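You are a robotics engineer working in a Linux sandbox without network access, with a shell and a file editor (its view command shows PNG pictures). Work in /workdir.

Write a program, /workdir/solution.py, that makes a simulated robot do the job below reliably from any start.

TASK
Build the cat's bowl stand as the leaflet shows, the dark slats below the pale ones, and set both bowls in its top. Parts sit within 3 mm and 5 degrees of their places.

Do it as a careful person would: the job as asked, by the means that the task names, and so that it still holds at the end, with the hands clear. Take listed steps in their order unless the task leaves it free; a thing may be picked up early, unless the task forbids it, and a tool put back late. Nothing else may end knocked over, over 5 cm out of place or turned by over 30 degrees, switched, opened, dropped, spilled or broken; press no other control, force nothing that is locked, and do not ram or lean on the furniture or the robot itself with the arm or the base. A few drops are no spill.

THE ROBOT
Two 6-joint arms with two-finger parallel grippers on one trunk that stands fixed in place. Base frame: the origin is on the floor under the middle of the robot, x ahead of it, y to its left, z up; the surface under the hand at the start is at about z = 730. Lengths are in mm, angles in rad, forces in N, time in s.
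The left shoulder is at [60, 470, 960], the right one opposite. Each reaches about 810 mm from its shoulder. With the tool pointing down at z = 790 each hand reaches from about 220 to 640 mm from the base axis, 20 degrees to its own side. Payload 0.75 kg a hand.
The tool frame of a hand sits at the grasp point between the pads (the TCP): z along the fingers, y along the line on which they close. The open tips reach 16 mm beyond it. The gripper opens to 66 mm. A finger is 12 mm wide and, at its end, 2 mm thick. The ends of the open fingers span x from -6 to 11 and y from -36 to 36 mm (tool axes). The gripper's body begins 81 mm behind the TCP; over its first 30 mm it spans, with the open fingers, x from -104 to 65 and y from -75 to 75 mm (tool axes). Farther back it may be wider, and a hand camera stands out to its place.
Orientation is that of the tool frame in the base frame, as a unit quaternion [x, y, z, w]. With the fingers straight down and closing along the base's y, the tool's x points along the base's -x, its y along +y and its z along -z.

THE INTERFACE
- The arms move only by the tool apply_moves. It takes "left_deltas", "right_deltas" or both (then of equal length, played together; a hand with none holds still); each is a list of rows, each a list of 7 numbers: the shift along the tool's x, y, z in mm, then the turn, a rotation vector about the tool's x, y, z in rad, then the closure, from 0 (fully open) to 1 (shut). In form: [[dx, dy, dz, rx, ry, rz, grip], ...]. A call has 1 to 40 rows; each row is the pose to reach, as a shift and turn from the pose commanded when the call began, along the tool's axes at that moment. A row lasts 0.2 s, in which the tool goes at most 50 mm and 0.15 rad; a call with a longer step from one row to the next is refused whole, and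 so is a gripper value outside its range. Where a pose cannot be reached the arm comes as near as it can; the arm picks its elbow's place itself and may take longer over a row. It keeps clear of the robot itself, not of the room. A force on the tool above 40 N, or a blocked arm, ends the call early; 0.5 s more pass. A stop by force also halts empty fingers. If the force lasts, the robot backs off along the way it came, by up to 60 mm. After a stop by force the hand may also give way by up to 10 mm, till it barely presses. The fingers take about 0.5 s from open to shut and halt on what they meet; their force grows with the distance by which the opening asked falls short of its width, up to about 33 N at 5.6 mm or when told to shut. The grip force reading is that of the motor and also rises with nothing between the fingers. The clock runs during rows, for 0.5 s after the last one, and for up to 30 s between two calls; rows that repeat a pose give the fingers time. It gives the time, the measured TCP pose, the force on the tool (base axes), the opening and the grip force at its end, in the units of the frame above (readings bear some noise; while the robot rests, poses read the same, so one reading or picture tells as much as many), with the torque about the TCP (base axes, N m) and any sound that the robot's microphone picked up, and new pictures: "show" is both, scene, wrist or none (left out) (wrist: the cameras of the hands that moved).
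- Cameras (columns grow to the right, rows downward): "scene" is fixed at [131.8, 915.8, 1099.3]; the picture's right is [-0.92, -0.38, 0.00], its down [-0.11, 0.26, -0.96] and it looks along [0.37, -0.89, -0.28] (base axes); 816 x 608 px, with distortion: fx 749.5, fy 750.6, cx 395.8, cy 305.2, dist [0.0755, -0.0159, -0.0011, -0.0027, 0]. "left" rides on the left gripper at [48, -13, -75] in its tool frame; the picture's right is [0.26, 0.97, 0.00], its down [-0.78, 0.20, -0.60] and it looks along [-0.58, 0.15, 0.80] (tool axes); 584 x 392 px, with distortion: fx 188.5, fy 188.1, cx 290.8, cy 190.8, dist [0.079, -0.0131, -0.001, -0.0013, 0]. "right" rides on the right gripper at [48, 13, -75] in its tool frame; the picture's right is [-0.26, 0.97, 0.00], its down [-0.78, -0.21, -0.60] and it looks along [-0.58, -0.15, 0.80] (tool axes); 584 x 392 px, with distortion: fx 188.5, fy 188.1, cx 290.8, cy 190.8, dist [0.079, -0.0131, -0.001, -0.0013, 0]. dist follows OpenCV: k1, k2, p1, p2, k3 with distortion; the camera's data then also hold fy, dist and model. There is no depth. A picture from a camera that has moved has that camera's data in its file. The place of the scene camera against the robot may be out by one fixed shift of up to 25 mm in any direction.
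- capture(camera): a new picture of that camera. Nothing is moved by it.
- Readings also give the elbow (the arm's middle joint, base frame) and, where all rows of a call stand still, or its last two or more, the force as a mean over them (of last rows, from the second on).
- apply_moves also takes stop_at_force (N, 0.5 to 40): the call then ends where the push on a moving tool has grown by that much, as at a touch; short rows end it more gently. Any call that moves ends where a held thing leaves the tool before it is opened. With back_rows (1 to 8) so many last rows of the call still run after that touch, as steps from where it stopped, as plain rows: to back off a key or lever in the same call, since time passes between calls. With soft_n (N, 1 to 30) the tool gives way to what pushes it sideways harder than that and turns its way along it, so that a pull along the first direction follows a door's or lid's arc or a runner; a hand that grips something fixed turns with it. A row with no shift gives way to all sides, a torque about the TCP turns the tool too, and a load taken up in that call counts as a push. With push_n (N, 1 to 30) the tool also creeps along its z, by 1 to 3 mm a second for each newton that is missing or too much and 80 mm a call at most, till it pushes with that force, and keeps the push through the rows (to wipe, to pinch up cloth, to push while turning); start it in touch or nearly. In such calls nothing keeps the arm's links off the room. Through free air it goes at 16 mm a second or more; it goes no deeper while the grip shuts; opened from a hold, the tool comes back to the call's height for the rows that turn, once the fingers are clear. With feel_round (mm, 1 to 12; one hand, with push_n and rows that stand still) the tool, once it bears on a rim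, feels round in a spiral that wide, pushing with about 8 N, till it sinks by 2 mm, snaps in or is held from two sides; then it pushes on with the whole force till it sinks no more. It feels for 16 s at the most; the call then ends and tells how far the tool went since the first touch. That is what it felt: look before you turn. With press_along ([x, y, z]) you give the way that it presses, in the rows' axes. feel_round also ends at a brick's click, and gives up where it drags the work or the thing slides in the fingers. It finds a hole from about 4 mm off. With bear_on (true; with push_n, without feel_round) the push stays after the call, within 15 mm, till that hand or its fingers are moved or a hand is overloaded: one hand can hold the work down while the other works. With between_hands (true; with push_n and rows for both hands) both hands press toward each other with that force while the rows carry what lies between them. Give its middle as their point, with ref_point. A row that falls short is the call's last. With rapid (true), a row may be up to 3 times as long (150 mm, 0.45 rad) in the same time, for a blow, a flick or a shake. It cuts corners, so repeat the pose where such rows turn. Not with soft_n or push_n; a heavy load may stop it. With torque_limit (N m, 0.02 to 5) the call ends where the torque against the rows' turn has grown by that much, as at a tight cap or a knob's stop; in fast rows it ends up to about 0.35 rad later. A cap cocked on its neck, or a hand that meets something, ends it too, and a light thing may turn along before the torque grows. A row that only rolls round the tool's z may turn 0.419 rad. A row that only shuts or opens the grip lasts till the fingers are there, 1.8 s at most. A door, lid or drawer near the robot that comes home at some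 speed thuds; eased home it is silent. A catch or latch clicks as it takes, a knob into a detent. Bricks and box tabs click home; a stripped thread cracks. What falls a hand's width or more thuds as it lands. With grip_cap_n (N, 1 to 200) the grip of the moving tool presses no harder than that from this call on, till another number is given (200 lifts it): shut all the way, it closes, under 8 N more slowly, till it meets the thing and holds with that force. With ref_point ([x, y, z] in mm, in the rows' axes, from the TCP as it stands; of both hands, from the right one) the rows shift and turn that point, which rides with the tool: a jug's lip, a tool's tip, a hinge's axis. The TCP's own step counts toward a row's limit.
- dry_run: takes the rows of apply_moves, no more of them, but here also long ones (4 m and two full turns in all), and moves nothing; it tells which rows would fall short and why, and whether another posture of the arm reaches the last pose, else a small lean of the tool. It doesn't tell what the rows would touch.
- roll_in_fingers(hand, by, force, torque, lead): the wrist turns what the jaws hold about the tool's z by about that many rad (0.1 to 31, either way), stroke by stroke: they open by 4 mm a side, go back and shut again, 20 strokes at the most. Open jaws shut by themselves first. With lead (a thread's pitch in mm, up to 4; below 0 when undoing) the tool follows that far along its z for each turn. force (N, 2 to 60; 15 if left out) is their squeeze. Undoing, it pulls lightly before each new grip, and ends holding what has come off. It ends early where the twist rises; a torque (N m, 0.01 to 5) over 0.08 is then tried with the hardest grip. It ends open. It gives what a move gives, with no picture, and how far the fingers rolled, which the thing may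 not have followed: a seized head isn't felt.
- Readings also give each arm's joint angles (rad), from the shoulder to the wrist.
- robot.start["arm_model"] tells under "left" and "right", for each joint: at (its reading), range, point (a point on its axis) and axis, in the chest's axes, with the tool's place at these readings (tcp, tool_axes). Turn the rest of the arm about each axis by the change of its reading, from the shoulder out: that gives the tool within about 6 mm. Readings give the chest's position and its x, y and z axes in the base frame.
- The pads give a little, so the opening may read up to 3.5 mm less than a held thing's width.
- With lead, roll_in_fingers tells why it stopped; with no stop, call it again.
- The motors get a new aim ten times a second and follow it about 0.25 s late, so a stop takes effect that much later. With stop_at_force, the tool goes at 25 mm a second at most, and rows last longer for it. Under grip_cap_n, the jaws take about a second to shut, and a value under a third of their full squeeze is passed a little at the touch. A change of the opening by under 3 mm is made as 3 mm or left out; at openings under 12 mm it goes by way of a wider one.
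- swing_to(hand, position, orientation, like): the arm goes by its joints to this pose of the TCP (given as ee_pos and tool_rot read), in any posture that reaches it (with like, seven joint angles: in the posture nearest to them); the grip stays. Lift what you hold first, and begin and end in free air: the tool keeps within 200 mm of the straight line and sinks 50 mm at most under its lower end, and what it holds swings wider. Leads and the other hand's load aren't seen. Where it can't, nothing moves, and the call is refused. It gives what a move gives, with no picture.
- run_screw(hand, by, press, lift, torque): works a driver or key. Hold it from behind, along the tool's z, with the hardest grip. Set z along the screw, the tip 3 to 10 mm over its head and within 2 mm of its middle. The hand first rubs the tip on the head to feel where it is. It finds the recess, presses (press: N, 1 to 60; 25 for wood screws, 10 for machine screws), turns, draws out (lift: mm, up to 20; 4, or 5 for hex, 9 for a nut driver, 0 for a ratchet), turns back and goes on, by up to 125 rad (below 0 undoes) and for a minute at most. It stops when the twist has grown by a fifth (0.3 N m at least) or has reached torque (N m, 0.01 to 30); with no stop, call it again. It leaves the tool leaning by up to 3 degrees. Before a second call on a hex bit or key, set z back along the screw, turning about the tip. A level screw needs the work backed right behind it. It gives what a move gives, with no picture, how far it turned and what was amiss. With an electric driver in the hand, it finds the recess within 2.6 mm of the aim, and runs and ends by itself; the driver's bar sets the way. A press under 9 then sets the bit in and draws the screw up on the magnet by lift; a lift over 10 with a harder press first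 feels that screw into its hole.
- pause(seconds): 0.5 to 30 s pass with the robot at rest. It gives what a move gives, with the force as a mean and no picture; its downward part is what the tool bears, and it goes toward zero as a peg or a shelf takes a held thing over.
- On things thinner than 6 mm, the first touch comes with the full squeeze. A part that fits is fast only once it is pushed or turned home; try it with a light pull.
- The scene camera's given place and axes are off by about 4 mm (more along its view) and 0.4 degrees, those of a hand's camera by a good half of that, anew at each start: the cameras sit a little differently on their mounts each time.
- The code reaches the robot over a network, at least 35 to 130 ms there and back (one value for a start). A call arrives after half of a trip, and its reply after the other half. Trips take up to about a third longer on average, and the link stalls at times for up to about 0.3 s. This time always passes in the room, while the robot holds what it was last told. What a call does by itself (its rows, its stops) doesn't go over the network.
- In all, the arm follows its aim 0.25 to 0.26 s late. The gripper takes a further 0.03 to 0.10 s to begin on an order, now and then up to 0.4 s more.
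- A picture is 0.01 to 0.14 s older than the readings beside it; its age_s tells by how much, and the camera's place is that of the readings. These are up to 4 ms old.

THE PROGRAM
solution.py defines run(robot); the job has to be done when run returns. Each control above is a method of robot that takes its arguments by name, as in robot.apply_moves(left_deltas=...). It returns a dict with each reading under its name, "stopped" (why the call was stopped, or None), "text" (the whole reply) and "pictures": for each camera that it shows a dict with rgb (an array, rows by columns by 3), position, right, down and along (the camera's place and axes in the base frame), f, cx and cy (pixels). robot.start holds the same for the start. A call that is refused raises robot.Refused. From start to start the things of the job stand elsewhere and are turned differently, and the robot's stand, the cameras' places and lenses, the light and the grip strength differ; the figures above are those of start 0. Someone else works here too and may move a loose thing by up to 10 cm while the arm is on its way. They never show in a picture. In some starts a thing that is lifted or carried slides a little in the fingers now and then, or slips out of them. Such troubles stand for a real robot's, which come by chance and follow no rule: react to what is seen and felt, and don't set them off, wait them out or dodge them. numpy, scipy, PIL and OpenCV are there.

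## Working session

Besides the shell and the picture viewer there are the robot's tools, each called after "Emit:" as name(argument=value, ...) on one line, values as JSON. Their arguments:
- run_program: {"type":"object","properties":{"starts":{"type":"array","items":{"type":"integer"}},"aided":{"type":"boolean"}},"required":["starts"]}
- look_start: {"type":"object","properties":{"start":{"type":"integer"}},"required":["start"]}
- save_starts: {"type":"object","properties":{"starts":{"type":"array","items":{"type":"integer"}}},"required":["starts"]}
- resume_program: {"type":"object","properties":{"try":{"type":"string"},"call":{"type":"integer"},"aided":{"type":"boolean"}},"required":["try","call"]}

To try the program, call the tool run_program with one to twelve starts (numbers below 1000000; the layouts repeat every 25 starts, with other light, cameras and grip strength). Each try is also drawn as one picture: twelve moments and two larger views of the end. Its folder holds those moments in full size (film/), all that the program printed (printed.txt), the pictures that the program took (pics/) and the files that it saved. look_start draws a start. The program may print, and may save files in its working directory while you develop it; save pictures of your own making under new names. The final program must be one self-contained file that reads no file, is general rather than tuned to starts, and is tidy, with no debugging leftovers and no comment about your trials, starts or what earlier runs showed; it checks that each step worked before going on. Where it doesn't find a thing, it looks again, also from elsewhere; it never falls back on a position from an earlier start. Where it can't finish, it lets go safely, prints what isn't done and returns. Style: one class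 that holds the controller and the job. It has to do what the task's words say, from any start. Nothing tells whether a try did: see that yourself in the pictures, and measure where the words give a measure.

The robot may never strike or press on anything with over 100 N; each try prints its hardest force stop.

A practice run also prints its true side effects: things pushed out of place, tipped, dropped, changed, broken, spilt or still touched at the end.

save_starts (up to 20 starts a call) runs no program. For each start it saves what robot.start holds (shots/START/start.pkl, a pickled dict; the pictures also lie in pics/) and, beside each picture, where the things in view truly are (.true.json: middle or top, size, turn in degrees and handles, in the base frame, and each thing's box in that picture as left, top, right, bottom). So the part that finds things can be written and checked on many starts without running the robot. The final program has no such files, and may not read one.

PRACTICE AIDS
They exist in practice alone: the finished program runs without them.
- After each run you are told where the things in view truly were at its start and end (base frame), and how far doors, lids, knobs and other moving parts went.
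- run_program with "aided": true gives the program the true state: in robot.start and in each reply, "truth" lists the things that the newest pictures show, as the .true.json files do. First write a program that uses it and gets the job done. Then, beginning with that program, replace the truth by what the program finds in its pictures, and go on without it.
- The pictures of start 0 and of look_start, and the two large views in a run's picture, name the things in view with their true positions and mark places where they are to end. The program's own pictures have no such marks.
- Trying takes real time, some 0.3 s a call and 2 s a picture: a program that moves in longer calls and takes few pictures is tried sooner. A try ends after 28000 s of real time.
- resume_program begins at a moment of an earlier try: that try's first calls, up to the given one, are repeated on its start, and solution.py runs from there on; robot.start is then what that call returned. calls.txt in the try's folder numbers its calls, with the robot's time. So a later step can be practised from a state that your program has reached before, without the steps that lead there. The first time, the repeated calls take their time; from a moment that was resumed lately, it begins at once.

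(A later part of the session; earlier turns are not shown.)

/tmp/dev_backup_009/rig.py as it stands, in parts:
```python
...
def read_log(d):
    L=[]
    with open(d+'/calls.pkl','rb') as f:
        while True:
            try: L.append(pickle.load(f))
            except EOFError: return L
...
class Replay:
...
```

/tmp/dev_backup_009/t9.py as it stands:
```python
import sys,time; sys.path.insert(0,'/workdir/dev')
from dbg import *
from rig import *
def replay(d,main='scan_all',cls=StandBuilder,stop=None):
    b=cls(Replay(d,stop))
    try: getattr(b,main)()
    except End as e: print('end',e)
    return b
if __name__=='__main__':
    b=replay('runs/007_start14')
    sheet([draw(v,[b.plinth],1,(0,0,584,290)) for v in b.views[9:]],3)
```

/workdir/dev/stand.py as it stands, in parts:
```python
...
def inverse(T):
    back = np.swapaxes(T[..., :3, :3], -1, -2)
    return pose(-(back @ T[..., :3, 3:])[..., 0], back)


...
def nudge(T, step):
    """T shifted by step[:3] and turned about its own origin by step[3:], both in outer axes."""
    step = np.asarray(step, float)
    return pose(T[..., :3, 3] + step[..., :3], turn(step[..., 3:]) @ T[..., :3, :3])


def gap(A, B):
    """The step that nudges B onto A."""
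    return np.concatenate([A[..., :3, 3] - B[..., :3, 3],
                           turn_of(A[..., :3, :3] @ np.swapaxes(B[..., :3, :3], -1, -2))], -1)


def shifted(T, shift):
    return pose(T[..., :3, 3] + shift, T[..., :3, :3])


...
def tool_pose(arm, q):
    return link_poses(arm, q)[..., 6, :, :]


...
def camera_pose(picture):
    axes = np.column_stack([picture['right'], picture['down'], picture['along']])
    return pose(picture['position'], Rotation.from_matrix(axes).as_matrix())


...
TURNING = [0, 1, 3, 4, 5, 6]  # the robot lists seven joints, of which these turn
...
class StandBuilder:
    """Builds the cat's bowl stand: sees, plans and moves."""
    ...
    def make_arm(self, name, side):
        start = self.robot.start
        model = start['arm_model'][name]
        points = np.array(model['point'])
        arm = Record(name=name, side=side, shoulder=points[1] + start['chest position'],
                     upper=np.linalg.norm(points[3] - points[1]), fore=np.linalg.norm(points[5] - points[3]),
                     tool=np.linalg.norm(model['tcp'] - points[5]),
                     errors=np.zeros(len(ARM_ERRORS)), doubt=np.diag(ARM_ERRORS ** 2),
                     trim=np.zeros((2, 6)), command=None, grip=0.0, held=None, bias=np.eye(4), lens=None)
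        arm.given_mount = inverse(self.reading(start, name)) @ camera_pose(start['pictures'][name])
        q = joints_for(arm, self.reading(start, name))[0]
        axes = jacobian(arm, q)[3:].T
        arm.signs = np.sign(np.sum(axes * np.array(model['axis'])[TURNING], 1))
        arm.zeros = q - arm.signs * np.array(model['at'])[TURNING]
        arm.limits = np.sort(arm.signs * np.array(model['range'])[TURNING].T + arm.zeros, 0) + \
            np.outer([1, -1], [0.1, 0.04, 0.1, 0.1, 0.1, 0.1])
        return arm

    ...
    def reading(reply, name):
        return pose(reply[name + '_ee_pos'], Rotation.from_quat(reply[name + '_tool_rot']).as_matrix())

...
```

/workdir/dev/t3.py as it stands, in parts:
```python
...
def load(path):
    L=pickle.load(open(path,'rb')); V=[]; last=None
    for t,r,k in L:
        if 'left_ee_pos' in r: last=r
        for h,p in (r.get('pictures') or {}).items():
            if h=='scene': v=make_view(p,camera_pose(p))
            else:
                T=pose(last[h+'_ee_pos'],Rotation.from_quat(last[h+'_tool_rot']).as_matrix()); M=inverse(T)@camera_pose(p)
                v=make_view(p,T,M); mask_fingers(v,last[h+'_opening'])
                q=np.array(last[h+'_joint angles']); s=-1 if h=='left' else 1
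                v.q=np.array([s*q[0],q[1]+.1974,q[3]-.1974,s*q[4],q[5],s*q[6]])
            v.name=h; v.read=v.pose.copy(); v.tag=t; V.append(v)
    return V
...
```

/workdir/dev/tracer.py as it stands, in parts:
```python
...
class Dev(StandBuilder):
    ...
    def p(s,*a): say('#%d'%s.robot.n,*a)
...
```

```bash
cd /workdir && cat runs/012_start28/trace.txt | cut -c1-200 | tail -n +95
```

```text
#212   watch r 0.82 n=[65] [-0.2 -0.7 -1.4|-0.2 0.1 -0.2]
#212 PUT near dark slat [511.  63. 781.] h90/l20
#217   watch rls 0.91 n=[ 64 144  50] [0.1 -0.5 -0.1|0.5 0.1 0.1] goal [0.0 -2.5 84.9|-0.5 0.1 -0.3]
#218   low [-1.3 -0.3 -2.3|-0.3 -0.0 0.3] F1 h 66.8..68.0
#220   watch rl 0.92 n=[ 55 129] [0.3 0.0 -0.3|0.1 0.2 -0.0] goal [-1.8 -2.2 67.2|-0.4 -0.1 0.3]
#221   down [-0.3 -0.5 1.0|-0.1 -0.1 -0.1] F0 h 56.6..57.1
#224   watch rls 0.90 n=[ 50 121  46] [0.0 -0.1 0.3|-0.1 -0.0 0.1] goal [-0.3 -2.2 56.0|-0.1 0.1 -0.0]
#225   down [-0.1 -0.5 2.0|0.1 -0.0 -0.0] F1 h 37.9..38.5
#226   down [0.2 0.1 1.3|0.3 -0.1 0.0] F2 h 17.0..18.5
#227   down [0.1 0.0 2.3|0.3 -0.1 0.1] F2 h 2.6..3.8
#234   look rls 0.88 n=[78 83 43] [-0.4 -0.0 -0.1|-0.1 0.2 -0.0] goal [-0.5 -0.1 -0.1|-0.1 0.2 0.0]
#234 PICK pale slat [ 377. -131.  758.] left [ 0. 80.  8.] h-90/l55 cost 3.5 open 21 for far pale slat
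#238   look ls 0.96 n=[75 80] [-0.7 -1.1 0.8|0.0 -0.0 -0.1]
#240   low [-0.5 -2.4 1.7|-0.1 -0.1 -0.4] F3 
#241   down [1.1 0.2 1.5|-0.0 -0.3 0.1] F2 
#242   shut 6.9
#244   watch l 0.47 n=[63] [-1.3 1.5 -0.9|-0.7 -1.0 0.1]
#244 PUT far pale slat [630.  64. 813.] h-90/l54
#249   watch lrs 0.79 n=[ 62 137  55] [0.8 -0.5 0.7|-0.1 0.5 0.4] goal [1.6 2.2 52.3|0.6 -0.4 0.2]
#250   low [-0.7 -0.1 -0.3|0.1 -0.1 -0.0] F1 h 37.4..37.8
#252   watch lr 0.88 n=[ 44 130] [0.5 0.3 0.1|-0.2 0.2 -0.0] goal [0.0 1.1 36.4|0.2 -0.2 0.3]
#253   down [-1.5 -0.9 -4.6|0.2 0.6 0.3] F1 h 18.6..19.6
#256   watch lrs 0.90 n=[16 96 45] [0.5 0.1 -1.5|-0.1 -0.2 0.3] goal [-0.4 1.2 19.0|-0.1 0.3 0.1]
#257   down [0.2 0.2 -0.4|0.1 0.4 -0.1] F2 h 3.0..3.7
#258   down [0.1 -0.2 1.4|-0.0 0.0 -0.0] F4 h -0.7..-0.5
#265   look lrs 0.87 n=[64 63 45] [-0.0 0.8 -0.5|-0.1 -0.2 -0.1] goal [0.1 0.8 -0.6|-0.1 -0.2 -0.0]
#265 PICK pale slat [ 526. -172.  758.] right [ -0. -10.   8.] h0/l49 cost 1.6 open 21 for near pale slat
#269   look rs 0.85 n=[ 79 109] [-0.1 -0.2 0.2|-0.0 0.1 0.2]
#271   low [1.4 2.7 1.6|0.5 -0.1 0.3] F2 
#272   down [0.6 0.8 -0.3|0.2 0.2 0.1] F2 
#273   shut 6.9
#275   watch r 0.89 n=[35] [-0.7 -1.0 -0.7|0.4 0.5 -0.5]
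#275 PUT near pale slat [510.  63. 813.] h90/l50
#281   watch rls 0.87 n=[ 34 108  31] [-0.5 1.8 -1.1|0.3 -0.1 0.0] goal [-1.7 -2.0 54.0|0.2 0.2 -0.1]
#282   low [-0.8 -0.3 -2.4|-0.2 0.3 0.1] F1 h 35.1..36.0
#284   watch rl 0.95 n=[32 84] [0.1 -1.4 0.1|0.1 0.3 -0.0] goal [0.3 -1.2 35.0|-0.5 0.2 0.1]
#285   down [0.7 1.2 5.1|0.2 -0.2 0.0] F3 h 28.7..29.6
#288   watch rls 0.93 n=[31 71 27] [1.1 -0.0 0.1|-0.2 3.0 0.2] goal [0.4 -0.5 27.5|-2.7 -0.0 0.0]
#292   GUESS merit was 50.6 [-0.1 -0.5 0.2|0.2 -0.5 0.5]
#292   watch rls 0.77 n=[ 44 104  28] [-0.1 0.0 -0.3|-0.2 0.7 -0.7] goal [0.5 -1.3 60.8|-3.4 -0.7 0.5]
#293   low [-0.1 1.0 1.2|0.1 -0.2 0.1] F1 h 38.9..39.5
#295   watch rl 0.91 n=[30 88] [-0.2 1.5 -0.4|0.2 0.1 0.1] goal [-1.7 -0.5 39.6|-0.1 -0.2 -0.1]
#296   down [-1.4 -0.3 -1.5|-0.5 0.4 -0.0] F1 h 21.3..23.5
#299   watch rls 0.90 n=[29 60 20] [0.4 0.6 0.2|0.0 2.9 1.1] goal [-2.5 -1.6 21.1|-3.4 1.3 -0.8]
#303   GUESS merit was 50.2 [0.7 0.1 -0.4|0.3 -0.2 0.5]
#303   watch rls 0.80 n=[ 30 108  26] [0.3 -1.9 0.8|-0.1 -0.4 -0.9] goal [-0.9 -2.2 62.7|-2.8 0.7 -0.4]
#304   low [-1.3 0.2 0.6|-0.3 0.1 0.2] F1 h 37.9..39.1
#306   watch rl 0.92 n=[29 86] [-0.6 1.5 -0.6|0.1 0.2 -0.0] goal [-1.9 -1.7 39.0|-0.5 0.0 0.0]
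#307   down [0.9 2.6 10.1|1.1 -0.2 -0.3] F10 h 31.9..36.9
#310   GUESS merit was 46.6 [0.5 -0.7 -0.3|0.7 -0.6 0.9]
#310   watch rls 0.84 n=[28 85 16] [0.5 -1.4 0.3|-0.0 1.7 0.2] goal [3.1 2.1 32.9|-0.5 -0.1 -0.3]
#314   watch rls 0.91 n=[ 29 102  19] [0.1 -0.5 0.2|-0.6 -0.5 -0.7] goal [4.1 3.2 56.7|0.6 -0.5 0.4]
#315   low [1.0 -0.9 1.2|0.2 -0.2 -0.1] F2 h 38.8..39.8
#317   watch rl 0.88 n=[24 88] [-1.0 1.7 0.3|1.1 1.1 1.4] goal [-1.8 -1.1 39.9|-1.0 0.5 -1.7]
#318   down [1.6 1.8 6.0|0.2 -0.5 -0.3] F3 h 29.6..30.6
#321   GUESS merit was 34.2 [0.5 -1.0 -0.2|0.9 -0.6 1.1]
#321   watch rls 0.78 n=[23 73 15] [1.3 -1.0 -0.6|-0.7 2.9 -0.6] goal [1.2 -0.6 28.5|-2.6 -0.8 0.6]
#325   watch rls 0.80 n=[ 25 106  19] [0.4 -0.6 0.3|-0.4 -0.4 -1.1] goal [2.8 -0.4 62.2|-1.9 -1.8 1.2]
#326   low [0.3 0.3 -0.9|-0.0 -0.0 -0.2] F1 h 37.0..37.2
#328   GUESS merit was 40.8 [0.8 -1.5 -0.3|1.1 -1.3 1.6]
#328   watch rl 0.86 n=[22 86] [-0.6 1.2 -0.1|0.8 0.9 1.4] goal [-0.7 -0.3 37.5|-1.0 0.8 -1.3]
#329   down [0.5 1.9 5.6|0.5 -0.3 -0.3] F3 h 28.6..30.8
#332   watch rls 0.66 n=[67 73 12] [0.5 0.7 -0.4|-0.2 3.4 0.2] goal [-0.5 -0.1 29.0|-2.9 -0.3 -0.2]
#333 TROUBLE the near pale slat does not go in
#334   shut 6.9
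#334 TROUBLE no pale slat is found within reach
#335   shut 6.9
#335 TROUBLE no pale slat is found within reach
#336   shut 6.9
#336 TROUBLE no pale slat is found within reach
#337   shut 6.9
#337 TROUBLE no pale slat is found within reach
#338   shut 6.9
#338 TROUBLE no pale slat is found within reach
#339   shut 6.9
#339 TROUBLE no pale slat is found within reach
real 560 s cpu 91 undone ['near pale slat', 'right end panel', 'left end panel', 'top', 'right bowl', 'left bowl']
```

```bash
cd /workdir/dev && cat t9.py t18.py && cat > t22.py <<'E'
import sys
from rig import *
from stand import *
np.set_printoptions(precision=2,suppress=True,linewidth=200)
d=sys.argv[1]; L=read_log(d)
for i in range(int(sys.argv[2]),int(sys.argv[3])):
    nm,k,r=L[i]
    if nm=='capture': continue
    h=sys.argv[4]
    print(i,nm,len(k.get(h+'_deltas',[])),np.array(r[h+'_joint angles']),np.array(r[h+'_ee_pos']),'t',r['time'], r['text'][:150].replace('\n',' | ') if len(sys.argv)>5 else '')
print(L[0][2]['arm_model'][h]['range'])
E
python t22.py ../runs/012_start26 741 790 right x
```

```text
import sys,time; sys.path.insert(0,'/workdir/dev')
from dbg import *
from rig import *
def replay(d,main='survey',cls=StandBuilder,stop=None):
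    b=cls(Replay(d,stop))
    try: getattr(b,main)()
    except End as e: print('end',e)
    return b
if __name__=='__main__':
    b=replay('runs/007_start14')
    sheet([draw(v,[b.plinth],1,(0,0,584,290)) for v in b.views[9:]],3)
from t9 import *
def chain(d):
    L=read_log(d); b=StandBuilder(Replay(d)); out=[]; cmd={}; q={n:a.q for n,a in b.arms.items()}
    for k,(nm,kw,r) in enumerate(L[1:],1):
        if nm=='capture': L[k]=None; continue
        if nm=='swing_to':
            n=kw['hand']; cmd[n]=pose(kw['position'],Rotation.from_quat(kw['orientation']).as_matrix()); rows=None
        else:
            n='left' if 'left_deltas' in kw else 'right'; rows=np.array(kw[n+'_deltas']); P=cmd[n]@pose(rows[:,:3],turn(rows[:,3:6])); c0=cmd[n]; cmd[n]=P[-1]
        a=b.arms[n]; q1=joints_for(a,b.reading(r,n))[0]
        if rows is not None: out.append(Record(k=k,arm=a,q0=q[n],q1=q1,c0=joints_for(a,c0)[0],c=joints_for(a,P)[0],rows=rows,F=np.array(r[n+'_wrist_force']),t=r['time']))
        q[n]=q1
    return b,out
if __name__=='__main__':
    b,out=chain('../runs/009_start7')
    np.set_printoptions(precision=1,suppress=True,linewidth=220,formatter={'float':lambda x:'%5.1f'%x})
    for o in out:
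        if 104<=o.k<=117 or 162<=o.k<=175 or 306<=o.k<=322 or 524<=o.k<=538:
            print(o.k,len(o.rows),'dc',np.clip((o.c[-1]-o.c0)*1e3,-99,99),'dq',np.clip((o.q1-o.q0)*1e3,-99,99),'lag',(o.q1-o.c[-1])*1e3)
742 apply_moves 40 [0.02 0.17 0.   2.64 2.15 0.7  2.32] [ 378.4 -353.9  838.3] t 1123.8 time: 1123.8 | left_ee_pos: [313.1, 423.3, 997.6] | left_tool_rot: [0.03, 1.0, 0.004, 0.007] | left_wrist_force: [1.0, 0.1, -0.7] | left_moment: [0.05, -0.02,
743 apply_moves 10 [-0.04  0.12  0.    2.81  2.33  0.69  2.54] [ 336.3 -387.9  823.8] t 1126.4 time: 1126.4 | left_ee_pos: [313.1, 423.4, 997.7] | left_tool_rot: [0.03, 1.0, 0.004, 0.007] | left_wrist_force: [0.6, 0.1, 0.2] | left_moment: [0.03, -0.04, 
746 apply_moves 40 [ 0.22 -0.11  0.    2.72  0.87  0.58  2.55] [ 239.7 -343.9  826.7] t 1134.3 time: 1134.3 | left_ee_pos: [313.1, 423.4, 997.8] | left_tool_rot: [0.03, 1.0, 0.003, 0.007] | left_wrist_force: [0.5, -0.3, -0.7] | left_moment: [0.03, 0.01,
747 apply_moves 36 [ 0.22 -0.11  0.    2.72  0.87  0.58  2.55] [ 239.8 -343.9  826.8] t 1135.1 time: 1135.1 | left_ee_pos: [313.1, 423.4, 997.8] | left_tool_rot: [0.03, 1.0, 0.003, 0.007] | left_wrist_force: [1.2, -0.1, -0.3] | left_moment: [-0.02, -0.0
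750 apply_moves 1 [ 0.22 -0.11  0.    2.72  0.87  0.58  2.55] [ 240.1 -343.8  826.8] t 1136.9 time: 1136.9 | left_ee_pos: [313.1, 423.8, 997.8] | left_tool_rot: [0.03, 1.0, 0.003, 0.007] | left_wrist_force: [-0.1, 0.1, 0.0] | left_mean force: [0.38, -0
751 apply_moves 40 [ 0.5  -0.02  0.    2.29 -0.13  1.07  2.29] [ 285.2 -372.2  872.8] t 1145.6 time: 1145.6 | left_ee_pos: [313.1, 423.9, 997.9] | left_tool_rot: [0.03, 1.0, 0.003, 0.007] | left_wrist_force: [-0.2, -1.1, -1.3] | left_moment: [-0.02, -0.
752 apply_moves 31 [ 0.21 -0.16  0.    2.7   0.71  0.65  2.59] [ 233.6 -351.5  835.3] t 1150.4 time: 1150.4 | left_ee_pos: [313.1, 423.9, 997.9] | left_tool_rot: [0.03, 1.0, 0.003, 0.007] | left_wrist_force: [0.7, -0.4, -0.6] | left_moment: [0.03, -0.02
753 apply_moves 40 [ 0.21 -0.16  0.    2.7   0.72  0.65  2.59] [ 233.7 -351.1  835.7] t 1151.2 time: 1151.2 | left_ee_pos: [313.1, 423.9, 997.9] | left_tool_rot: [0.03, 1.0, 0.003, 0.007] | left_wrist_force: [0.4, -0.7, -0.2] | left_moment: [0.02, 0.02,
754 apply_moves 40 [ 0.21 -0.16  0.    2.7   0.72  0.65  2.59] [ 233.6 -351.1  835.7] t 1152.0 time: 1152.0 | left_ee_pos: [313.1, 423.9, 997.9] | left_tool_rot: [0.03, 1.0, 0.003, 0.007] | left_wrist_force: [-0.3, -0.4, -0.1] | left_moment: [-0.01, 0.0
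755 apply_moves 3 [ 0.21 -0.16  0.    2.7   0.72  0.65  2.59] [ 233.5 -351.2  835.7] t 1152.8 time: 1152.8 | left_ee_pos: [313.1, 423.9, 997.9] | left_tool_rot: [0.03, 1.0, 0.003, 0.007] | left_wrist_force: [-0.7, -0.4, -0.2] | left_moment: [0.01, 0.02
756 apply_moves 19 [ 0.74 -0.35  0.    2.41 -0.67  1.26  1.52] [ 288.7 -420.1  960.8] t 1157.2 time: 1157.2 | left_ee_pos: [313.1, 423.9, 998.0] | left_tool_rot: [0.03, 1.0, 0.003, 0.007] | left_wrist_force: [0.1, 0.2, 0.0] | left_moment: [-0.02, 0.02, 
757 apply_moves 1 [ 0.74 -0.35  0.    2.41 -0.68  1.26  1.51] [ 288.8 -420.2  960.8] t 1158.1 time: 1158.1 | left_ee_pos: [313.1, 423.9, 998.0] | left_tool_rot: [0.03, 1.0, 0.003, 0.007] | left_wrist_force: [0.3, 0.6, 1.1] | left_mean force: [0.06, 0.0
758 apply_moves 24 [ 1.29 -1.05  0.    2.39 -0.33  1.17 -1.  ] [ 164.9 -316.  1077.3] t 1163.5 time: 1163.5 | left_ee_pos: [313.1, 423.9, 998.0] | left_tool_rot: [0.03, 1.0, 0.003, 0.008] | left_wrist_force: [0.4, -0.1, -0.6] | left_moment: [0.02, 0.01,
759 apply_moves 1 [ 1.31 -1.05  0.    2.39 -0.34  1.18 -0.98] [ 164.3 -316.5 1078.3] t 1165.0 time: 1165.0 | left_ee_pos: [313.1, 423.9, 998.0] | left_tool_rot: [0.03, 1.0, 0.003, 0.008] | left_wrist_force: [0.0, 0.0, 0.8] | left_mean force: [0.11, -0.
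760 apply_moves 40 [ 0.57 -0.73  0.    1.94  0.29  1.74 -3.06] [ 165.3 -336.5 1138.3] t 1167.8 time: 1167.8 | left_ee_pos: [313.1, 423.9, 998.1] | left_tool_rot: [0.03, 1.0, 0.003, 0.008] | left_wrist_force: [0.0, -0.9, 1.1] | left_moment: [0.0, -0.01, 
761 apply_moves 33 [ 0.7   0.21  0.    2.09 -0.51  0.82 -0.33] [ 380.6 -291.   854.7] t 1175.0 time: 1175.0 | left_ee_pos: [313.1, 423.9, 998.1] | left_tool_rot: [0.03, 1.0, 0.003, 0.008] | left_wrist_force: [0.1, 0.2, 0.0] | left_moment: [-0.03, 0.04, 
762 apply_moves 21 [ 0.84  0.48  0.    2.23 -1.39  0.53 -0.2 ] [ 383.2 -258.1  763.3] t 1177.5 time: 1177.5 | left_ee_pos: [313.1, 424.0, 998.1] | left_tool_rot: [0.03, 1.0, 0.003, 0.008] | left_wrist_force: [0.2, -0.8, -0.1] | left_moment: [-0.02, 0.01
763 apply_moves 7 [ 0.83  0.26  0.    2.23 -1.04  0.59 -0.59] [ 381.5 -259.2  829.2] t 1179.7 time: 1179.7 | left_ee_pos: [313.1, 423.9, 998.1] | left_tool_rot: [0.03, 1.0, 0.003, 0.008] | left_wrist_force: [-0.1, 0.0, -0.6] | left_moment: [-0.02, 0.03
764 swing_to 0 [ 0.85  0.26  0.    2.23 -1.07  0.59 -0.59] [ 381.6 -253.6  831.7] t 1180.5 time: 1180.5 | left_ee_pos: [313.1, 423.9, 998.1] | left_tool_rot: [0.03, 1.0, 0.003, 0.008] | left_wrist_force: [0.7, 0.3, 0.1] | left_moment: [-0.01, 0.01, 
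765 apply_moves 40 [0.51 0.05 0.   2.49 0.4  0.53 1.  ] [ 271.9 -307.1  813.7] t 1189.1 time: 1189.1 | left_ee_pos: [313.1, 424.0, 998.2] | left_tool_rot: [0.03, 1.0, 0.003, 0.008] | left_wrist_force: [-0.2, -0.1, -0.4] | left_moment: [0.01, -0.0
766 apply_moves 40 [ 0.13 -0.18  0.    2.79  2.03  0.46  2.71] [ 329.9 -355.   873.1] t 1197.8 time: 1197.8 | left_ee_pos: [313.1, 424.0, 998.2] | left_tool_rot: [0.03, 1.0, 0.003, 0.008] | left_wrist_force: [-0.1, 0.6, -0.6] | left_moment: [-0.02, -0.0
767 apply_moves 15 [0.09 0.11 0.   2.84 2.59 0.69 2.47] [ 338.4 -379.4  825.8] t 1201.4 time: 1201.4 | left_ee_pos: [313.0, 424.0, 998.2] | left_tool_rot: [0.03, 1.0, 0.003, 0.008] | left_wrist_force: [-0.1, -0.5, 0.9] | left_moment: [0.01, 0.02,
770 apply_moves 1 [0.09 0.12 0.   2.84 2.59 0.7  2.46] [ 338.3 -379.5  825. ] t 1203.3 time: 1203.3 | left_ee_pos: [313.0, 424.0, 998.2] | left_tool_rot: [0.03, 1.0, 0.003, 0.008] | left_wrist_force: [0.5, -0.5, -0.3] | left_mean force: [-0.07, 
771 apply_moves 7 [0.06 0.25 0.   2.79 2.62 0.76 2.39] [ 349.3 -385.5  803.7] t 1205.4 time: 1205.4 | left_ee_pos: [313.0, 424.0, 998.2] | left_tool_rot: [0.03, 1.0, 0.003, 0.008] | left_wrist_force: [-0.5, 0.3, -0.2] | left_moment: [-0.02, -0.0
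772 apply_moves 7 [0.03 0.39 0.   2.74 2.65 0.82 2.32] [ 359.7 -391.9  779.6] t 1207.4 time: 1207.4 | left_ee_pos: [313.0, 424.0, 998.2] | left_tool_rot: [0.03, 1.0, 0.003, 0.008] | left_wrist_force: [0.2, 0.3, 0.7] | left_moment: [0.02, 0.0, 0.
773 apply_moves 1 [0.03 0.39 0.   2.74 2.66 0.83 2.32] [ 361.1 -393.3  779.9] t 1208.4 time: 1208.4 | left_ee_pos: [313.0, 424.0, 998.2] | left_tool_rot: [0.03, 1.0, 0.003, 0.008] | left_wrist_force: [-0.3, 0.3, -0.4] | left_mean force: [0.08, 0
774 apply_moves 5 [0.03 0.17 0.   2.76 2.53 0.66 2.5 ] [ 364.1 -391.1  821.4] t 1210.0 time: 1210.0 | left_ee_pos: [313.0, 424.0, 998.2] | left_tool_rot: [0.03, 1.0, 0.003, 0.008] | left_wrist_force: [0.9, -1.1, 0.4] | left_moment: [0.01, 0.03, 
776 apply_moves 34 [ 0.03 -0.19  0.    2.73  2.04  0.44  3.06] [ 364.7 -385.3  892.2] t 1212.4 time: 1212.4 | left_ee_pos: [313.0, 424.0, 998.2] | left_tool_rot: [0.03, 1.0, 0.003, 0.008] | left_wrist_force: [0.1, 0.5, 0.8] | left_moment: [-0.02, -0.01,
779 apply_moves 40 [-0.05 -0.29  0.    2.82  2.02  0.46  3.05] [ 340.4 -405.   893.3] t 1214.1 time: 1214.1 | left_ee_pos: [313.1, 424.0, 998.2] | left_tool_rot: [0.03, 1.0, 0.003, 0.008] | left_wrist_force: [0.8, -0.1, 0.2] | left_moment: [-0.02, -0.01
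780 apply_moves 15 [ 0.19 -0.02  0.    2.52  2.1   0.4   3.05] [ 413.6 -332.3  897.8] t 1217.5 time: 1217.5 | left_ee_pos: [313.0, 424.0, 998.2] | left_tool_rot: [0.03, 1.0, 0.003, 0.008] | left_wrist_force: [0.0, 0.9, 0.3] | left_moment: [0.02, 0.0, 0.
781 apply_moves 10 [ 0.13 -0.41  0.    2.91  2.    0.45  3.07] [ 299.7 -358.9  898. ] t 1218.8 time: 1218.8 | left_ee_pos: [313.1, 424.0, 998.2] | left_tool_rot: [0.03, 1.0, 0.003, 0.008] | left_wrist_force: [0.2, -0.2, 0.2] | left_moment: [0.02, 0.0, -
784 apply_moves 40 [ 0.06 -0.47  0.    2.96  2.    0.46  3.06] [ 290.6 -375.7  894.6] t 1220.6 time: 1220.6 | left_ee_pos: [313.0, 424.0, 998.2] | left_tool_rot: [0.03, 1.0, 0.003, 0.008] | left_wrist_force: [1.0, 0.5, 0.1] | left_moment: [0.0, 0.0, 0.0
785 apply_moves 9 [ 0.14 -0.31  0.    2.88  2.19  0.48  2.9 ] [ 314.3 -357.9  890.7] t 1223.0 time: 1223.0 | left_ee_pos: [313.0, 424.0, 998.2] | left_tool_rot: [0.03, 1.0, 0.003, 0.008] | left_wrist_force: [0.4, 0.2, -0.3] | left_moment: [0.04, 0.0, 0
787 apply_moves 40 [-0.05 -0.52  0.    3.03  1.92  0.53  3.07] [ 274.7 -386.3  889.2] t 1224.6 time: 1224.6 | left_ee_pos: [313.0, 424.0, 998.2] | left_tool_rot: [0.03, 1.0, 0.003, 0.008] | left_wrist_force: [-0.6, -0.5, 0.3] | left_moment: [0.01, -0.01
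788 apply_moves 15 [ 0.24 -0.12  0.    2.77  2.36  0.53  2.76] [ 343.9 -326.1  881.7] t 1228.2 time: 1228.2 | left_ee_pos: [313.0, 424.0, 998.2] | left_tool_rot: [0.03, 1.0, 0.003, 0.008] | left_wrist_force: [0.6, 0.4, 0.3] | left_moment: [0.0, -0.02, -
[[-3.05433, 3.05433], [-1.81514, 1.22173], [0.0, 0.0], [0.03491, 3.10669], [-3.05433, 3.05433], [-1.8326, 2.19911], [-3.05433, 3.05433]]
```

```bash
cd /workdir && grep -h "PICK\|PUT\|TROUBLE\|FORGET\|GROOVES" runs/012_start27/trace.txt | cut -c1-150; head -c 700 shots/0/pics/*scene.true.json
```

```text
#42 PICK leg [ 335. -151.  789.] right [ 0.  0. 19.] h-52/l44 cost 1.2 open 41 for far right leg
#51 PUT far right leg [608. -80. 797.] h0/l46
#74 PICK leg [353. 170. 789.] left [ 0.  0. 19.] h-145/l22 cost 0.4 open 41 for far left leg
#84 PUT far left leg [608. 200. 797.] h0/l22
#99 PICK leg [364. -95. 789.] right [ 0.  0. 19.] h101/l14 cost 0.1 open 41 for near right leg
#109 PUT near right leg [491. -81. 797.] h89/l16
#150 TROUBLE the near right leg does not go in
#151 PUT near right leg [490. -81. 797.] h90/l18
#192 TROUBLE the near right leg does not go in
#193 PUT near right leg [490. -81. 797.] h90/l21
#232 PICK leg [360. 231. 789.] left [ 0.  0. 19.] h-12/l0 cost 0.0 open 41 for near left leg
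#242 PUT near left leg [488. 199. 797.] h-89/l0
#283 TROUBLE the near left leg does not go in
#284 PUT near left leg [488. 199. 797.] h-89/l2
#299 PICK dark slat [ 504. -141.  758.] right [ -0. -10.   8.] h0/l0 cost 10.8 open 21 for rack
#309 PUT rack [398. -13. 774.] h90/l0
#320 PICK dark slat [399. -13. 774.] left [ 0. 90.  8.] h-89/l40 cost 5.7 open 21 for far dark slat
#330 PUT far dark slat [610.  60. 781.] h-89/l40
#351 PICK dark slat [ 504. -209.  758.] right [ -0. -80.   8.] h0/l24 cost 2.6 open 21 for near dark slat
#361 PUT near dark slat [490.  59. 781.] h90/l25
#383 PICK pale slat [ 504. -175.  758.] right [ -0. -10.   8.] h0/l0 cost 8.6 open 21 for rack
#393 PUT rack [398. -13. 774.] h90/l0
#404 PICK pale slat [398. -13. 774.] left [ 0. 80.  8.] h-89/l44 cost 3.7 open 21 for far pale slat
#414 PUT far pale slat [610.  60. 813.] h-89/l46
#446 PICK pale slat [ 504. -243.  758.] right [ -0. -10.   8.] h0/l39 cost 2.7 open 21 for near pale slat
#456 PUT near pale slat [490.  60. 813.] h89/l38
#486 TROUBLE the near pale slat is out of reach with this grasp
#487 PUT rack [398.  23. 774.] h89/l35
#499 PICK pale slat [398.  25. 774.] left [ 0. 20.  8.] h-89/l9 cost 0.1 open 21 for near pale slat
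#509 PUT near pale slat [490.  59. 813.] h-89/l10
#530 PICK end panel [422. 477. 774.] left [ 0.  0. 20.] h0/l0 cost 5.4 open 21 for rack
#540 PUT rack [398.  23. 789.] h-90/l1
#551 PICK end panel [399.  22. 790.] right [ 0.  0. 20.] h89/l25 cost 0.4 open 21 for right end panel
#561 PUT right end panel [551. -80. 796.] h0/l25
#578 PICK end panel [561. 478. 775.] left [ 0.  0. 20.] h0/l4 cost 0.0 open 21 for left end panel
#588 PUT left end panel [549. 199. 796.] h0/l5
#605 PICK top [507. 358. 768.] left [ 0.  0. -2.] h-89/l29 cost 0.9 open 42 for top
#614 PUT top [549.  60. 837.] h0/l29
#634 PICK bowl [ 577. -324.  783.] right [-12. -46.  -8.] h15/l0 cost 2.2 open 22 for right bowl
#638 PICK bowl [ 579. -329.  784.] right [-12. -46.  -8.] h-30/l0 cost 2.2 open 22 for right bowl
#647 PUT right bowl [550.  -7. 846.] h-17/l-2
#662 PICK bowl [ 429. -324.  783.] right [  0. -47.  -8.] h74/l44 cost 4.5 open 22 for left bowl
#671 PUT rack [398. -13. 799.] h53/l51
#692 TROUBLE the rack does not go in
#693 PUT rack [398. -13. 799.] h44/l50
#704 PICK bowl [400. -10. 797.] left [ 0. 47. -8.] h0/l0 cost 2.3 open 22 for left bowl
#714 PUT left bowl [550. 125. 847.] h0/l0
{"time_s": 0.0, "things": [{"name": "grooved leg", "centre": [363.0, 1.0, 789.0], "size": [28.0, 28.0, 94.0], "yaw": 160.0, "tilt": 0, "foot_top_z": [742.0, 836.0], "box": [488, 303, 519, 374]}, {"name": "grooved leg", "centre": [451.0, 145.0, 756.0], "size": [28.0, 28.0, 94.0], "yaw": -173.0, "tilt": 90, "foot_top_z": [742.0, 770.0], "box": [379, 373, 415, 417]}, {"name": "grooved leg", "centre": [355.0, 85.0, 789.0], "size": [28.0, 28.0, 94.0], "yaw": -116.0, "tilt": 0, "foot_top_z": [742.0, 836.0], "box": [474, 322, 509, 401]}, {"name": "grooved leg", "centre": [448.0, -105.0, 756.0], "size": [28.0, 28.0, 94.0], "yaw":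 70.0, "tilt": 90, "foot_top_z": [742.0, 770.0], "box": [437, 318, 483,
```

```bash
cd /workdir/dev && python - <<'E'
from rig import *
L=read_log('../runs/012_start26')
for i in (746,747,776):
    print(i,L[i][2]['text'][-420:]); print(sorted(L[i][2].keys()))
import collections
for d in ('26','27','28'):
    L=read_log('../runs/012_start'+d); c=collections.Counter()
    for i,(nm,k,r) in enumerate(L):
        if nm in('apply_moves','swing_to'):
            for t in r['text'].split('\n'):
                if not t.startswith(('time','left_','right_','chest')): c[t[:60]]+=1
    print(d,c.most_common(12))
E
cd ..; sed -n '/^#109 PUT/,/^#232/p' runs/012_start27/trace.txt | cut -c1-170 | head -48
```

```text
746 ip_force: 0.1
right_joint angles: [0.222, -0.112, 0.0, 2.717, 0.866, 0.581, 2.552]
right_elbow: [85.1, -464.0, 1264.9]
right hand out of reach, approached as far as the arm can: row 30 (row 30: the arm would meet the robot's body; short by 8.0 mm and 0.14 rad)
right joints allow a turn about the tool's z of: [0.524, 0.0]
chest position: [0.0, 0.1, 960.1]
chest axes: [[1.0, 0.0, 0.0], [0.0, 1.0, 0.0], [0.0, 0.0, 1.0]]
['chest axes', 'chest position', 'left_ee_pos', 'left_elbow', 'left_grip_force', 'left_joint angles', 'left_moment', 'left_opening', 'left_tool_rot', 'left_wrist_force', 'pictures', 'right hand out of reach, approached as far as the arm can', "right joints allow a turn about the tool's z of", 'right_ee_pos', 'right_elbow', 'right_grip_force', 'right_joint angles', 'right_moment', 'right_opening', 'right_tool_rot', 'right_wrist_force', 'stopped', 'text', 'time']
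747 grip_force: 0.1
right_joint angles: [0.222, -0.112, 0.0, 2.717, 0.866, 0.581, 2.552]
right_elbow: [85.1, -464.0, 1264.9]
right hand out of reach, approached as far as the arm can: row 1 (row 1: the arm would meet the robot's body; short by 3.0 mm and 0.07 rad)
right joints allow a turn about the tool's z of: [0.524, 0.0]
chest position: [0.0, 0.1, 960.1]
chest axes: [[1.0, 0.0, 0.0], [0.0, 1.0, 0.0], [0.0, 0.0, 1.0]]
['chest axes', 'chest position', 'left_ee_pos', 'left_elbow', 'left_grip_force', 'left_joint angles', 'left_moment', 'left_opening', 'left_tool_rot', 'left_wrist_force', 'pictures', 'right hand out of reach, approached as far as the arm can', "right joints allow a turn about the tool's z of", 'right_ee_pos', 'right_elbow', 'right_grip_force', 'right_joint angles', 'right_moment', 'right_opening', 'right_tool_rot', 'right_wrist_force', 'stopped', 'text', 'time']
776 , -0.188, 0.0, 2.726, 2.04, 0.438, 3.061]
right_elbow: [61.8, -470.1, 1266.1]
right hand out of reach, approached as far as the arm can: row 6 (row 6: joint 6 at its end (1 is at the shoulder); short by 7.0 mm and 0.0 rad)
right joints allow a turn about the tool's z of: [0.0, -6.109]
chest position: [0.0, 0.1, 960.1]
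chest axes: [[1.0, 0.0, 0.0], [0.0, 1.0, 0.0], [0.0, 0.0, 1.0]]
stops so far: 1, the hardest at 44 N
['chest axes', 'chest position', 'left_ee_pos', 'left_elbow', 'left_grip_force', 'left_joint angles', 'left_moment', 'left_opening', 'left_tool_rot', 'left_wrist_force', 'pictures', 'right hand out of reach, approached as far as the arm can', "right joints allow a turn about the tool's z of", 'right_ee_pos', 'right_elbow', 'right_grip_force', 'right_joint angles', 'right_moment', 'right_opening', 'right_tool_rot', 'right_wrist_force', 'stopped', 'stops so far', 'text', 'time']
26 [('stops so far: 1, the hardest at 44 N', 34), ("right joints allow a turn about the tool's z of: [2.269, -3.", 24), ('right hand out of reach, approached as far as the arm can: r', 21), ("right joints allow a turn about the tool's z of: [2.618, -3.", 18), ("left joints allow a turn about the tool's z of: [3.142, -2.7", 16), ("left joints allow a turn about the tool's z of: [1.047, -4.8", 16), ("left joints allow a turn about the tool's z of: [1.222, -4.7", 16), ("right joints allow a turn about the tool's z of: [2.443, -3.", 15), ("right joints allow a turn about the tool's z of: [4.014, -2.", 15), ("right joints allow a turn about the tool's z of: [4.014, -1.", 15), ("left joints allow a turn about the tool's z of: [1.396, -4.5", 14), ("left joints allow a turn about the tool's z of: [1.571, -4.3", 13)]
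27 [("right joints allow a turn about the tool's z of: [4.014, -1.", 56), ("left joints allow a turn about the tool's z of: [1.92, -4.01", 25), ("left joints allow a turn about the tool's z of: [1.571, -4.3", 19), ("left joints allow a turn about the tool's z of: [3.142, -2.7", 17), ("right joints allow a turn about the tool's z of: [3.665, -2.", 15), ("right joints allow a turn about the tool's z of: [4.712, -1.", 15), ("right joints allow a turn about the tool's z of: [2.269, -3.", 14), ("right joints allow a turn about the tool's z of: [1.745, -4.", 14), ("left joints allow a turn about the tool's z of: [3.491, -2.4", 13), ("left joints allow a turn about the tool's z of: [2.094, -3.8", 13), ("right joints allow a turn about the tool's z of: [4.014, -2.", 13), ("right joints allow a turn about the tool's z of: [4.189, -1.", 12)]
28 [("right joints allow a turn about the tool's z of: [2.269, -3.", 20), ("left joints allow a turn about the tool's z of: [3.491, -2.4", 15), ("right joints allow a turn about the tool's z of: [4.363, -1.", 11), ("right joints allow a turn about the tool's z of: [4.712, -1.", 10), ("left joints allow a turn about the tool's z of: [1.571, -4.3", 9), ("right joints allow a turn about the tool's z of: [3.665, -2.", 8), ("right joints allow a turn about the tool's z of: [1.92, -4.0", 8), ("left joints allow a turn about the tool's z of: [1.396, -4.7", 7), ("right joints allow a turn about the tool's z of: [4.538, -1.", 7), ("right joints allow a turn about the tool's z of: [2.793, -3.", 6), ("right joints allow a turn about the tool's z of: [3.491, -2.", 6), ("left joints allow a turn about the tool's z of: [4.363, -1.5", 6)]
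#109 PUT near right leg [491. -81. 797.] h89/l16
#112   watch rs 0.81 n=[74 55] [0.8 0.3 -0.3|0.4 -1.6 0.1] goal [1.3 0.0 38.2|1.5 -0.3 -0.0]
#113   low [-0.3 0.7 -1.0|0.0 -0.1 0.0] F1 h 20.0..20.1
#114   watch r 0.76 n=[74] [0.0 -0.1 -0.1|0.0 -0.1 0.2] goal [-1.0 3.2 20.5|0.1 -0.1 -0.2]
#115   down [0.7 1.4 7.7|0.6 -0.2 -0.1] F10 h 14.5..14.9
#117   watch rs 0.78 n=[88 56] [0.1 0.1 -0.3|-0.4 0.5 -0.1] goal [-0.1 3.8 15.4|0.0 0.1 0.2]
#120   watch rs 0.77 n=[81 59] [0.1 0.1 -0.1|-0.3 0.5 0.0] goal [2.0 4.0 39.2|-0.5 0.2 -0.1]
#121   low [-0.6 -0.2 -1.4|-0.4 0.3 0.3] F0 h 19.4..19.7
#122   watch r 0.68 n=[88] [-0.0 -0.0 0.1|0.0 0.0 0.2] goal [-1.3 2.0 20.3|-0.5 0.4 -0.0]
#123   down [1.1 1.6 7.5|0.5 -0.2 -0.4] F13 h 14.2..14.6
#125   watch rs 0.82 n=[83 57] [0.2 0.1 -0.2|-0.5 0.8 -0.1] goal [0.1 3.9 15.4|-0.4 0.2 -0.0]
#128   watch rs 0.78 n=[83 59] [-0.1 -0.1 0.0|0.1 -0.1 0.1] goal [3.4 5.5 38.8|-0.5 0.0 -0.4]
#129   low [-0.9 0.3 0.5|-0.0 0.1 -0.0] F2 h 21.5..21.5
#130   watch r 0.76 n=[84] [0.1 -0.0 0.0|0.0 0.1 0.1] goal [-0.3 3.1 21.7|-0.3 0.1 -0.1]
#131   down [0.6 2.1 7.6|0.8 -0.3 -0.5] F11 h 14.3..14.8
#133   watch rs 0.81 n=[78 57] [0.3 0.2 -0.5|-0.7 1.0 -0.1] goal [1.0 4.7 15.5|-0.2 0.2 -0.0]
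#136   watch rs 0.81 n=[78 59] [-0.1 -0.1 0.1|0.1 0.1 0.1] goal [2.9 6.4 39.3|0.0 0.1 -0.4]
#137   low [0.7 -0.2 -0.0|-0.1 -0.1 0.2] F1 h 20.9..21.0
#138   watch r 0.76 n=[78] [0.1 0.0 -0.0|0.0 -0.0 0.2] goal [-1.2 2.3 21.6|-0.2 -0.1 0.0]
#139   down [1.3 0.9 7.9|0.5 -0.5 -0.3] F9 h 14.6..15.1
#141   watch rs 0.83 n=[78 56] [0.0 0.0 -0.1|-0.1 0.0 -0.2] goal [-0.5 3.7 15.5|0.4 -0.5 -0.1]
#144   watch rs 0.81 n=[78 56] [-0.0 0.0 -0.0|-0.0 -0.0 -0.1] goal [1.3 5.7 40.5|0.8 -0.6 -0.2]
#145   low [-0.5 0.8 -1.3|0.1 0.1 0.2] F1 h 19.6..19.7
#146   watch r 0.78 n=[78] [0.0 -0.0 -0.0|0.1 -0.0 0.3] goal [-0.7 3.2 20.2|-0.0 0.1 -0.1]
#147   down [1.3 1.0 7.8|0.7 -0.1 -0.5] F12 h 14.5..14.9
#149   watch rs 0.81 n=[76 56] [0.1 0.1 -0.2|-0.3 0.4 -0.2] goal [0.5 3.9 15.6|0.2 0.1 -0.3]
#150 TROUBLE the near right leg does not go in
#151   shut 27.1
#151 PUT near right leg [490. -81. 797.] h90/l18
#154   watch rs 0.79 n=[77 59] [-0.0 -0.0 0.1|0.0 0.1 0.0] goal [-0.1 1.5 38.6|-0.3 -0.3 -0.1]
#155   low [0.1 -0.5 -0.3|-0.1 -0.0 -0.1] F0 h 20.6..20.7
#156   watch r 0.77 n=[78] [-0.0 -0.0 -0.0|0.1 -0.1 0.1] goal [-0.9 2.0 21.2|-0.2 0.0 -0.3]
#157   down [1.0 1.1 8.1|0.7 -0.2 -0.2] F7 h 14.9..15.3
#159   watch rs 0.82 n=[76 56] [0.0 0.1 -0.1|-0.2 0.1 -0.2] goal [0.5 3.9 15.6|0.7 -0.1 0.0]
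#162   watch rs 0.79 n=[76 56] [-0.0 -0.0 -0.0|0.1 0.0 -0.0] goal [1.7 5.3 39.9|1.0 -0.2 -0.2]
#163   low [0.5 -1.1 1.9|0.1 -0.1 -0.0] F1 h 22.9..23.0
#164   watch r 0.76 n=[77] [0.0 -0.0 0.0|0.0 -0.0 0.2] goal [-0.0 1.4 23.5|-0.0 -0.1 -0.1]
#165   down [2.1 -0.7 6.7|0.4 -0.3 -0.3] F10 h 13.5..13.8
#167   watch rs 0.82 n=[68 59] [0.2 0.1 -0.2|-0.4 1.0 -0.1] goal [1.2 1.8 14.3|-0.6 0.1 -0.1]
#170   watch rs 0.78 n=[67 59] [0.0 -0.0 -0.0|-0.0 0.1 0.0] goal [3.0 3.7 40.6|-0.5 -0.0 -0.3]
#171   low [-0.2 0.8 0.6|0.1 -0.1 0.1] F1 h 21.6..21.7
#172   watch r 0.73 n=[66] [-0.0 -0.0 0.0|0.1 -0.0 0.2] goal [0.7 3.5 22.2|-0.1 -0.1 -0.1]
#173   down [0.5 1.4 8.0|0.6 -0.2 -0.4] F10 h 14.8..15.2
#175   watch rs 0.80 n=[73 57] [0.1 0.1 -0.1|-0.2 0.2 -0.3] goal [0.8 4.1 15.6|0.3 -0.0 0.1]
#178   watch rs 0.81 n=[69 59] [-0.1 -0.1 0.2|0.0 0.2 0.1] goal [1.9 5.2 37.6|0.2 0.0 -0.5]
#179   low [-0.2 -1.3 0.3|-0.0 0.2 -0.4] F2 h 21.2..21.3
#180   watch r 0.75 n=[66] [0.0 -0.0 -0.1|0.1 -0.1 0.1] goal [-1.8 1.5 22.0|-0.1 0.2 -0.5]
#181   down [2.3 -1.6 5.6|0.2 -0.2 -0.4] F9 h 12.5..12.7
```

```bash
cd /workdir/dev && cat > t23.py <<'E'
import sys
from t9 import *
np.set_printoptions(precision=2,suppress=True,linewidth=200)
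d=sys.argv[1]; L=read_log(d); b=StandBuilder(Replay(d)); last={}
big=[]
for i,(nm,k,r) in enumerate(L):
    if nm in('apply_moves','swing_to','start'):
        for n in b.arms: last[n]=(b.reading(r,n),r['time'],r[n+'_joint angles'])
    elif nm=='capture' and k['camera']!='scene':
        n=k['camera']; a=b.arms[n]; p=r['pictures'][n]
        T=camera_pose(p)@inverse(a.given_mount); g=gap(T,last[n][0])
        if int(sys.argv[2])<=i<int(sys.argv[3]): print(i,n,g[:3],np.degrees(g[3:]),p.get('age_s'),last[n][2])
        big.append(np.linalg.norm(g[:3]))
print(np.percentile(big,[10,50,75,90,99]))
E
python t23.py ../runs/012_start27 95 135
```

```text
98 left [-0.38 -0.41  0.3 ] [0.04 0.02 0.08] 0.019 [0.508, 0.822, 0.0, 0.937, -0.236, 1.04, 0.555]
102 right [-0.84  2.81  0.58] [-0.04  0.05  0.05] 0.037 [0.81, 0.492, 0.0, 1.545, 0.222, 0.96, -1.096]
109 right [-0.67  3.17  0.55] [-0.09  0.02 -0.05] 0.05 [0.815, 0.51, 0.0, 1.569, 0.227, 0.916, -1.114]
111 right [-0.43  2.79  0.61] [-0.15 -0.    0.03] 0.045 [0.66, 0.855, 0.0, 0.92, 0.222, 1.211, -0.983]
114 right [-0.66  2.5   0.4 ] [-0.02 -0.03  0.03] 0.049 [0.674, 0.894, 0.0, 0.901, 0.201, 1.206, -0.969]
116 right [-0.39  2.63  0.13] [-0.16  0.04  0.03] 0.034 [0.672, 0.902, 0.0, 0.904, 0.208, 1.19, -0.977]
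119 right [-0.62  2.75  0.9 ] [-0.13  0.05 -0.04] 0.042 [0.672, 0.883, 0.0, 0.859, 0.197, 1.248, -0.955]
122 right [-0.62  2.45  0.69] [-0.04  0.02 -0.02] 0.036 [0.672, 0.885, 0.0, 0.922, 0.206, 1.189, -0.977]
124 right [-0.57  2.48  0.61] [-0.1   0.06  0.08] 0.024 [0.67, 0.885, 0.0, 0.941, 0.216, 1.152, -0.986]
127 right [-0.79  2.83  0.48] [-0.17  0.07  0.03] 0.022 [0.672, 0.874, 0.0, 0.881, 0.206, 1.218, -0.962]
130 right [-0.45  2.72  0.36] [-0.08 -0.04  0.03] 0.023 [0.67, 0.869, 0.0, 0.949, 0.218, 1.155, -0.99]
132 right [-0.4   2.75  0.71] [-0.03 -0.08  0.19] 0.045 [0.668, 0.873, 0.0, 0.97, 0.232, 1.115, -1.0]
[0.54 1.58 2.63 2.84 3.05]
```

```bash
cd /workdir/dev && cat > t23.py <<'E'
import sys
from t9 import *
from scipy.optimize import least_squares
np.set_printoptions(precision=2,suppress=True,linewidth=200)
for d in sys.argv[1:]:
    L=read_log(d); b=StandBuilder(Replay(d)); last={}; P={n:[] for n in b.arms}
    for i,(nm,k,r) in enumerate(L):
        if nm in('apply_moves','swing_to','start'):
            for n in b.arms: last[n]=(b.reading(r,n),np.array(r[n+'_joint angles']))
        elif nm=='capture' and k['camera']!='scene':
            n=k['camera']; P[n].append((last[n][0],camera_pose(r['pictures'][n]),last[n][1]))
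    for n,a in b.arms.items():
        R=np.array([p[0] for p in P[n]]); C=np.array([p[1] for p in P[n]]); Q=np.array([p[2] for p in P[n]])[:,TURNING]*a.signs+a.zeros
        def res(x): return (gap(shifted(R@nudge(a.given_mount,x[:6]),x[6:9]),C)*[1,1,1,200,200,200]).ravel()
        x=least_squares(res,np.zeros(9)).x; r=res(x).reshape(-1,6)
        print(d[-7:],n,'mount',x[:3],np.degrees(x[3:6]),'base',x[6:],'res',r.std(0),'raw',res(0*x).reshape(-1,6).std(0)[:3])
        F=tool_pose(a,Q); g=gap(R,F); print('   reading-FK',g.mean(0)[:3],g.std(0)[:3], 'mount',nudge(a.given_mount,x[:6])[:3,3])
E
python t23.py ../runs/012_start2[678] ../runs/009_start7
```

```text
start26 left mount [ 0.99 -0.23 -0.4 ] [ 0.06 -0.07  0.04] base [ 0.98  0.28 -0.32] res [0.18 0.19 0.25 0.15 0.19 0.19] raw [0.52 0.73 0.42]
   reading-FK [0.07 0.12 0.01] [0.31 0.34 0.41] mount [ 47.64 -12.62 -75.08]
start26 right mount [0.31 1.75 0.07] [ 0.04 -0.04  0.01] base [ 0.49 -1.56  0.19] res [0.21 0.18 0.24 0.2  0.2  0.25] raw [0.99 0.94 0.47]
   reading-FK [-0.03 -0.18 -0.06] [0.31 0.35 0.42] mount [ 47.62  12.59 -75.07]
start27 left mount [-0.52  0.84 -0.43] [-0.09  0.01  0.05] base [-0.55 -1.04 -0.33] res [0.2  0.19 0.28 0.18 0.18 0.17] raw [0.44 0.64 0.34]
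   reading-FK [ 0.09 -0.05  0.05] [0.28 0.38 0.36] mount [ 47.72 -12.66 -75.02]
start27 right mount [-1.84 -1.2   0.23] [-0.02  0.04 -0.02] base [-1.63  0.89  0.26] res [0.18 0.18 0.26 0.18 0.2  0.2 ] raw [0.45 1.43 0.57]
   reading-FK [-0.05  0.14 -0.08] [0.32 0.34 0.41] mount [ 47.65  12.59 -75.05]
start28 left mount [ 0.71 -0.42 -0.22] [-0.01  0.   -0.04] base [ 0.7  0.5 -0.2] res [0.17 0.15 0.25 0.13 0.17 0.19] raw [0.34 0.54 0.37]
   reading-FK [ 0.03  0.02 -0.24] [0.24 0.29 0.38] mount [ 47.69 -12.56 -75.02]
start28 right mount [0.73 0.95 0.27] [-0.04  0.    0.01] base [ 0.86 -1.04  0.17] res [0.21 0.15 0.27 0.16 0.18 0.2 ] raw [0.35 0.66 0.34]
   reading-FK [-0.18  0.03 -0.03] [0.39 0.36 0.49] mount [ 47.68  12.59 -75.08]
_start7 left mount [ 0.42  0.72 -0.13] [ 0.12 -0.02 -0.01] base [ 0.54 -0.53 -0.19] res [0.2  0.2  0.23 0.2  0.21 0.2 ] raw [0.65 0.3  0.28]
   reading-FK [-0.13 -0.09 -0.04] [0.29 0.35 0.35] mount [ 47.64 -12.62 -75.  ]
_start7 right mount [-0.92  0.75  0.24] [ 0.05 -0.08 -0.05] base [-0.87 -0.89  0.29] res [0.23 0.17 0.34 0.18 0.2  0.18] raw [0.77 0.42 0.44]
   reading-FK [-0.   -0.17 -0.16] [0.33 0.35 0.41] mount [ 47.71  12.63 -74.92]
```

```bash
cd /workdir/dev && cat ovs.py && ls ../runs/012_start28/ov | sed -n '/^27[5-9]/p;/^28[0-9]/p' | tr '\n' ' ' && python ovs.py ../runs/012_start28 2 0.6 279r 280l 283r 284l
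```

```text
import sys,cv2,numpy as np
"""ovs.py RUN cols scale name[:x0,y0,x1,y1] ..."""
run,cols,sc=sys.argv[1],int(sys.argv[2]),float(sys.argv[3]); ims=[]
import glob
run=glob.glob('/workdir/runs/'+run+'*')[0]
for n in sys.argv[4:]:
    n,*c=n.split(':'); im=cv2.imread(f'{run}/ov/{n}.jpg')
    if c: x0,y0,x1,y1=map(int,c[0].split(',')); im=im[y0:y1,x0:x1]
    im=cv2.resize(im,None,fx=sc,fy=sc,interpolation=cv2.INTER_AREA); cv2.putText(im,n,(4,16),0,.55,(0,255,255),2); ims.append(im)
h=max(i.shape[0] for i in ims); w=max(i.shape[1] for i in ims)
M=np.zeros((h*((len(ims)+cols-1)//cols),w*cols,3),np.uint8)
for k,i in enumerate(ims): M[k//cols*h:k//cols*h+i.shape[0],k%cols*w:k%cols*w+i.shape[1]]=i
cv2.imwrite('/workdir/v/a.png',M)
275r.jpg 279r.jpg 280l.jpg 281s.jpg 283r.jpg 284l.jpg 286r.jpg 287l.jpg 288s.jpg 
```

```bash
cd /workdir/dev && python ovs.py 012_start28 2 0.62 279r 280l 283r 284l && echo ok
```

```text
ok
```

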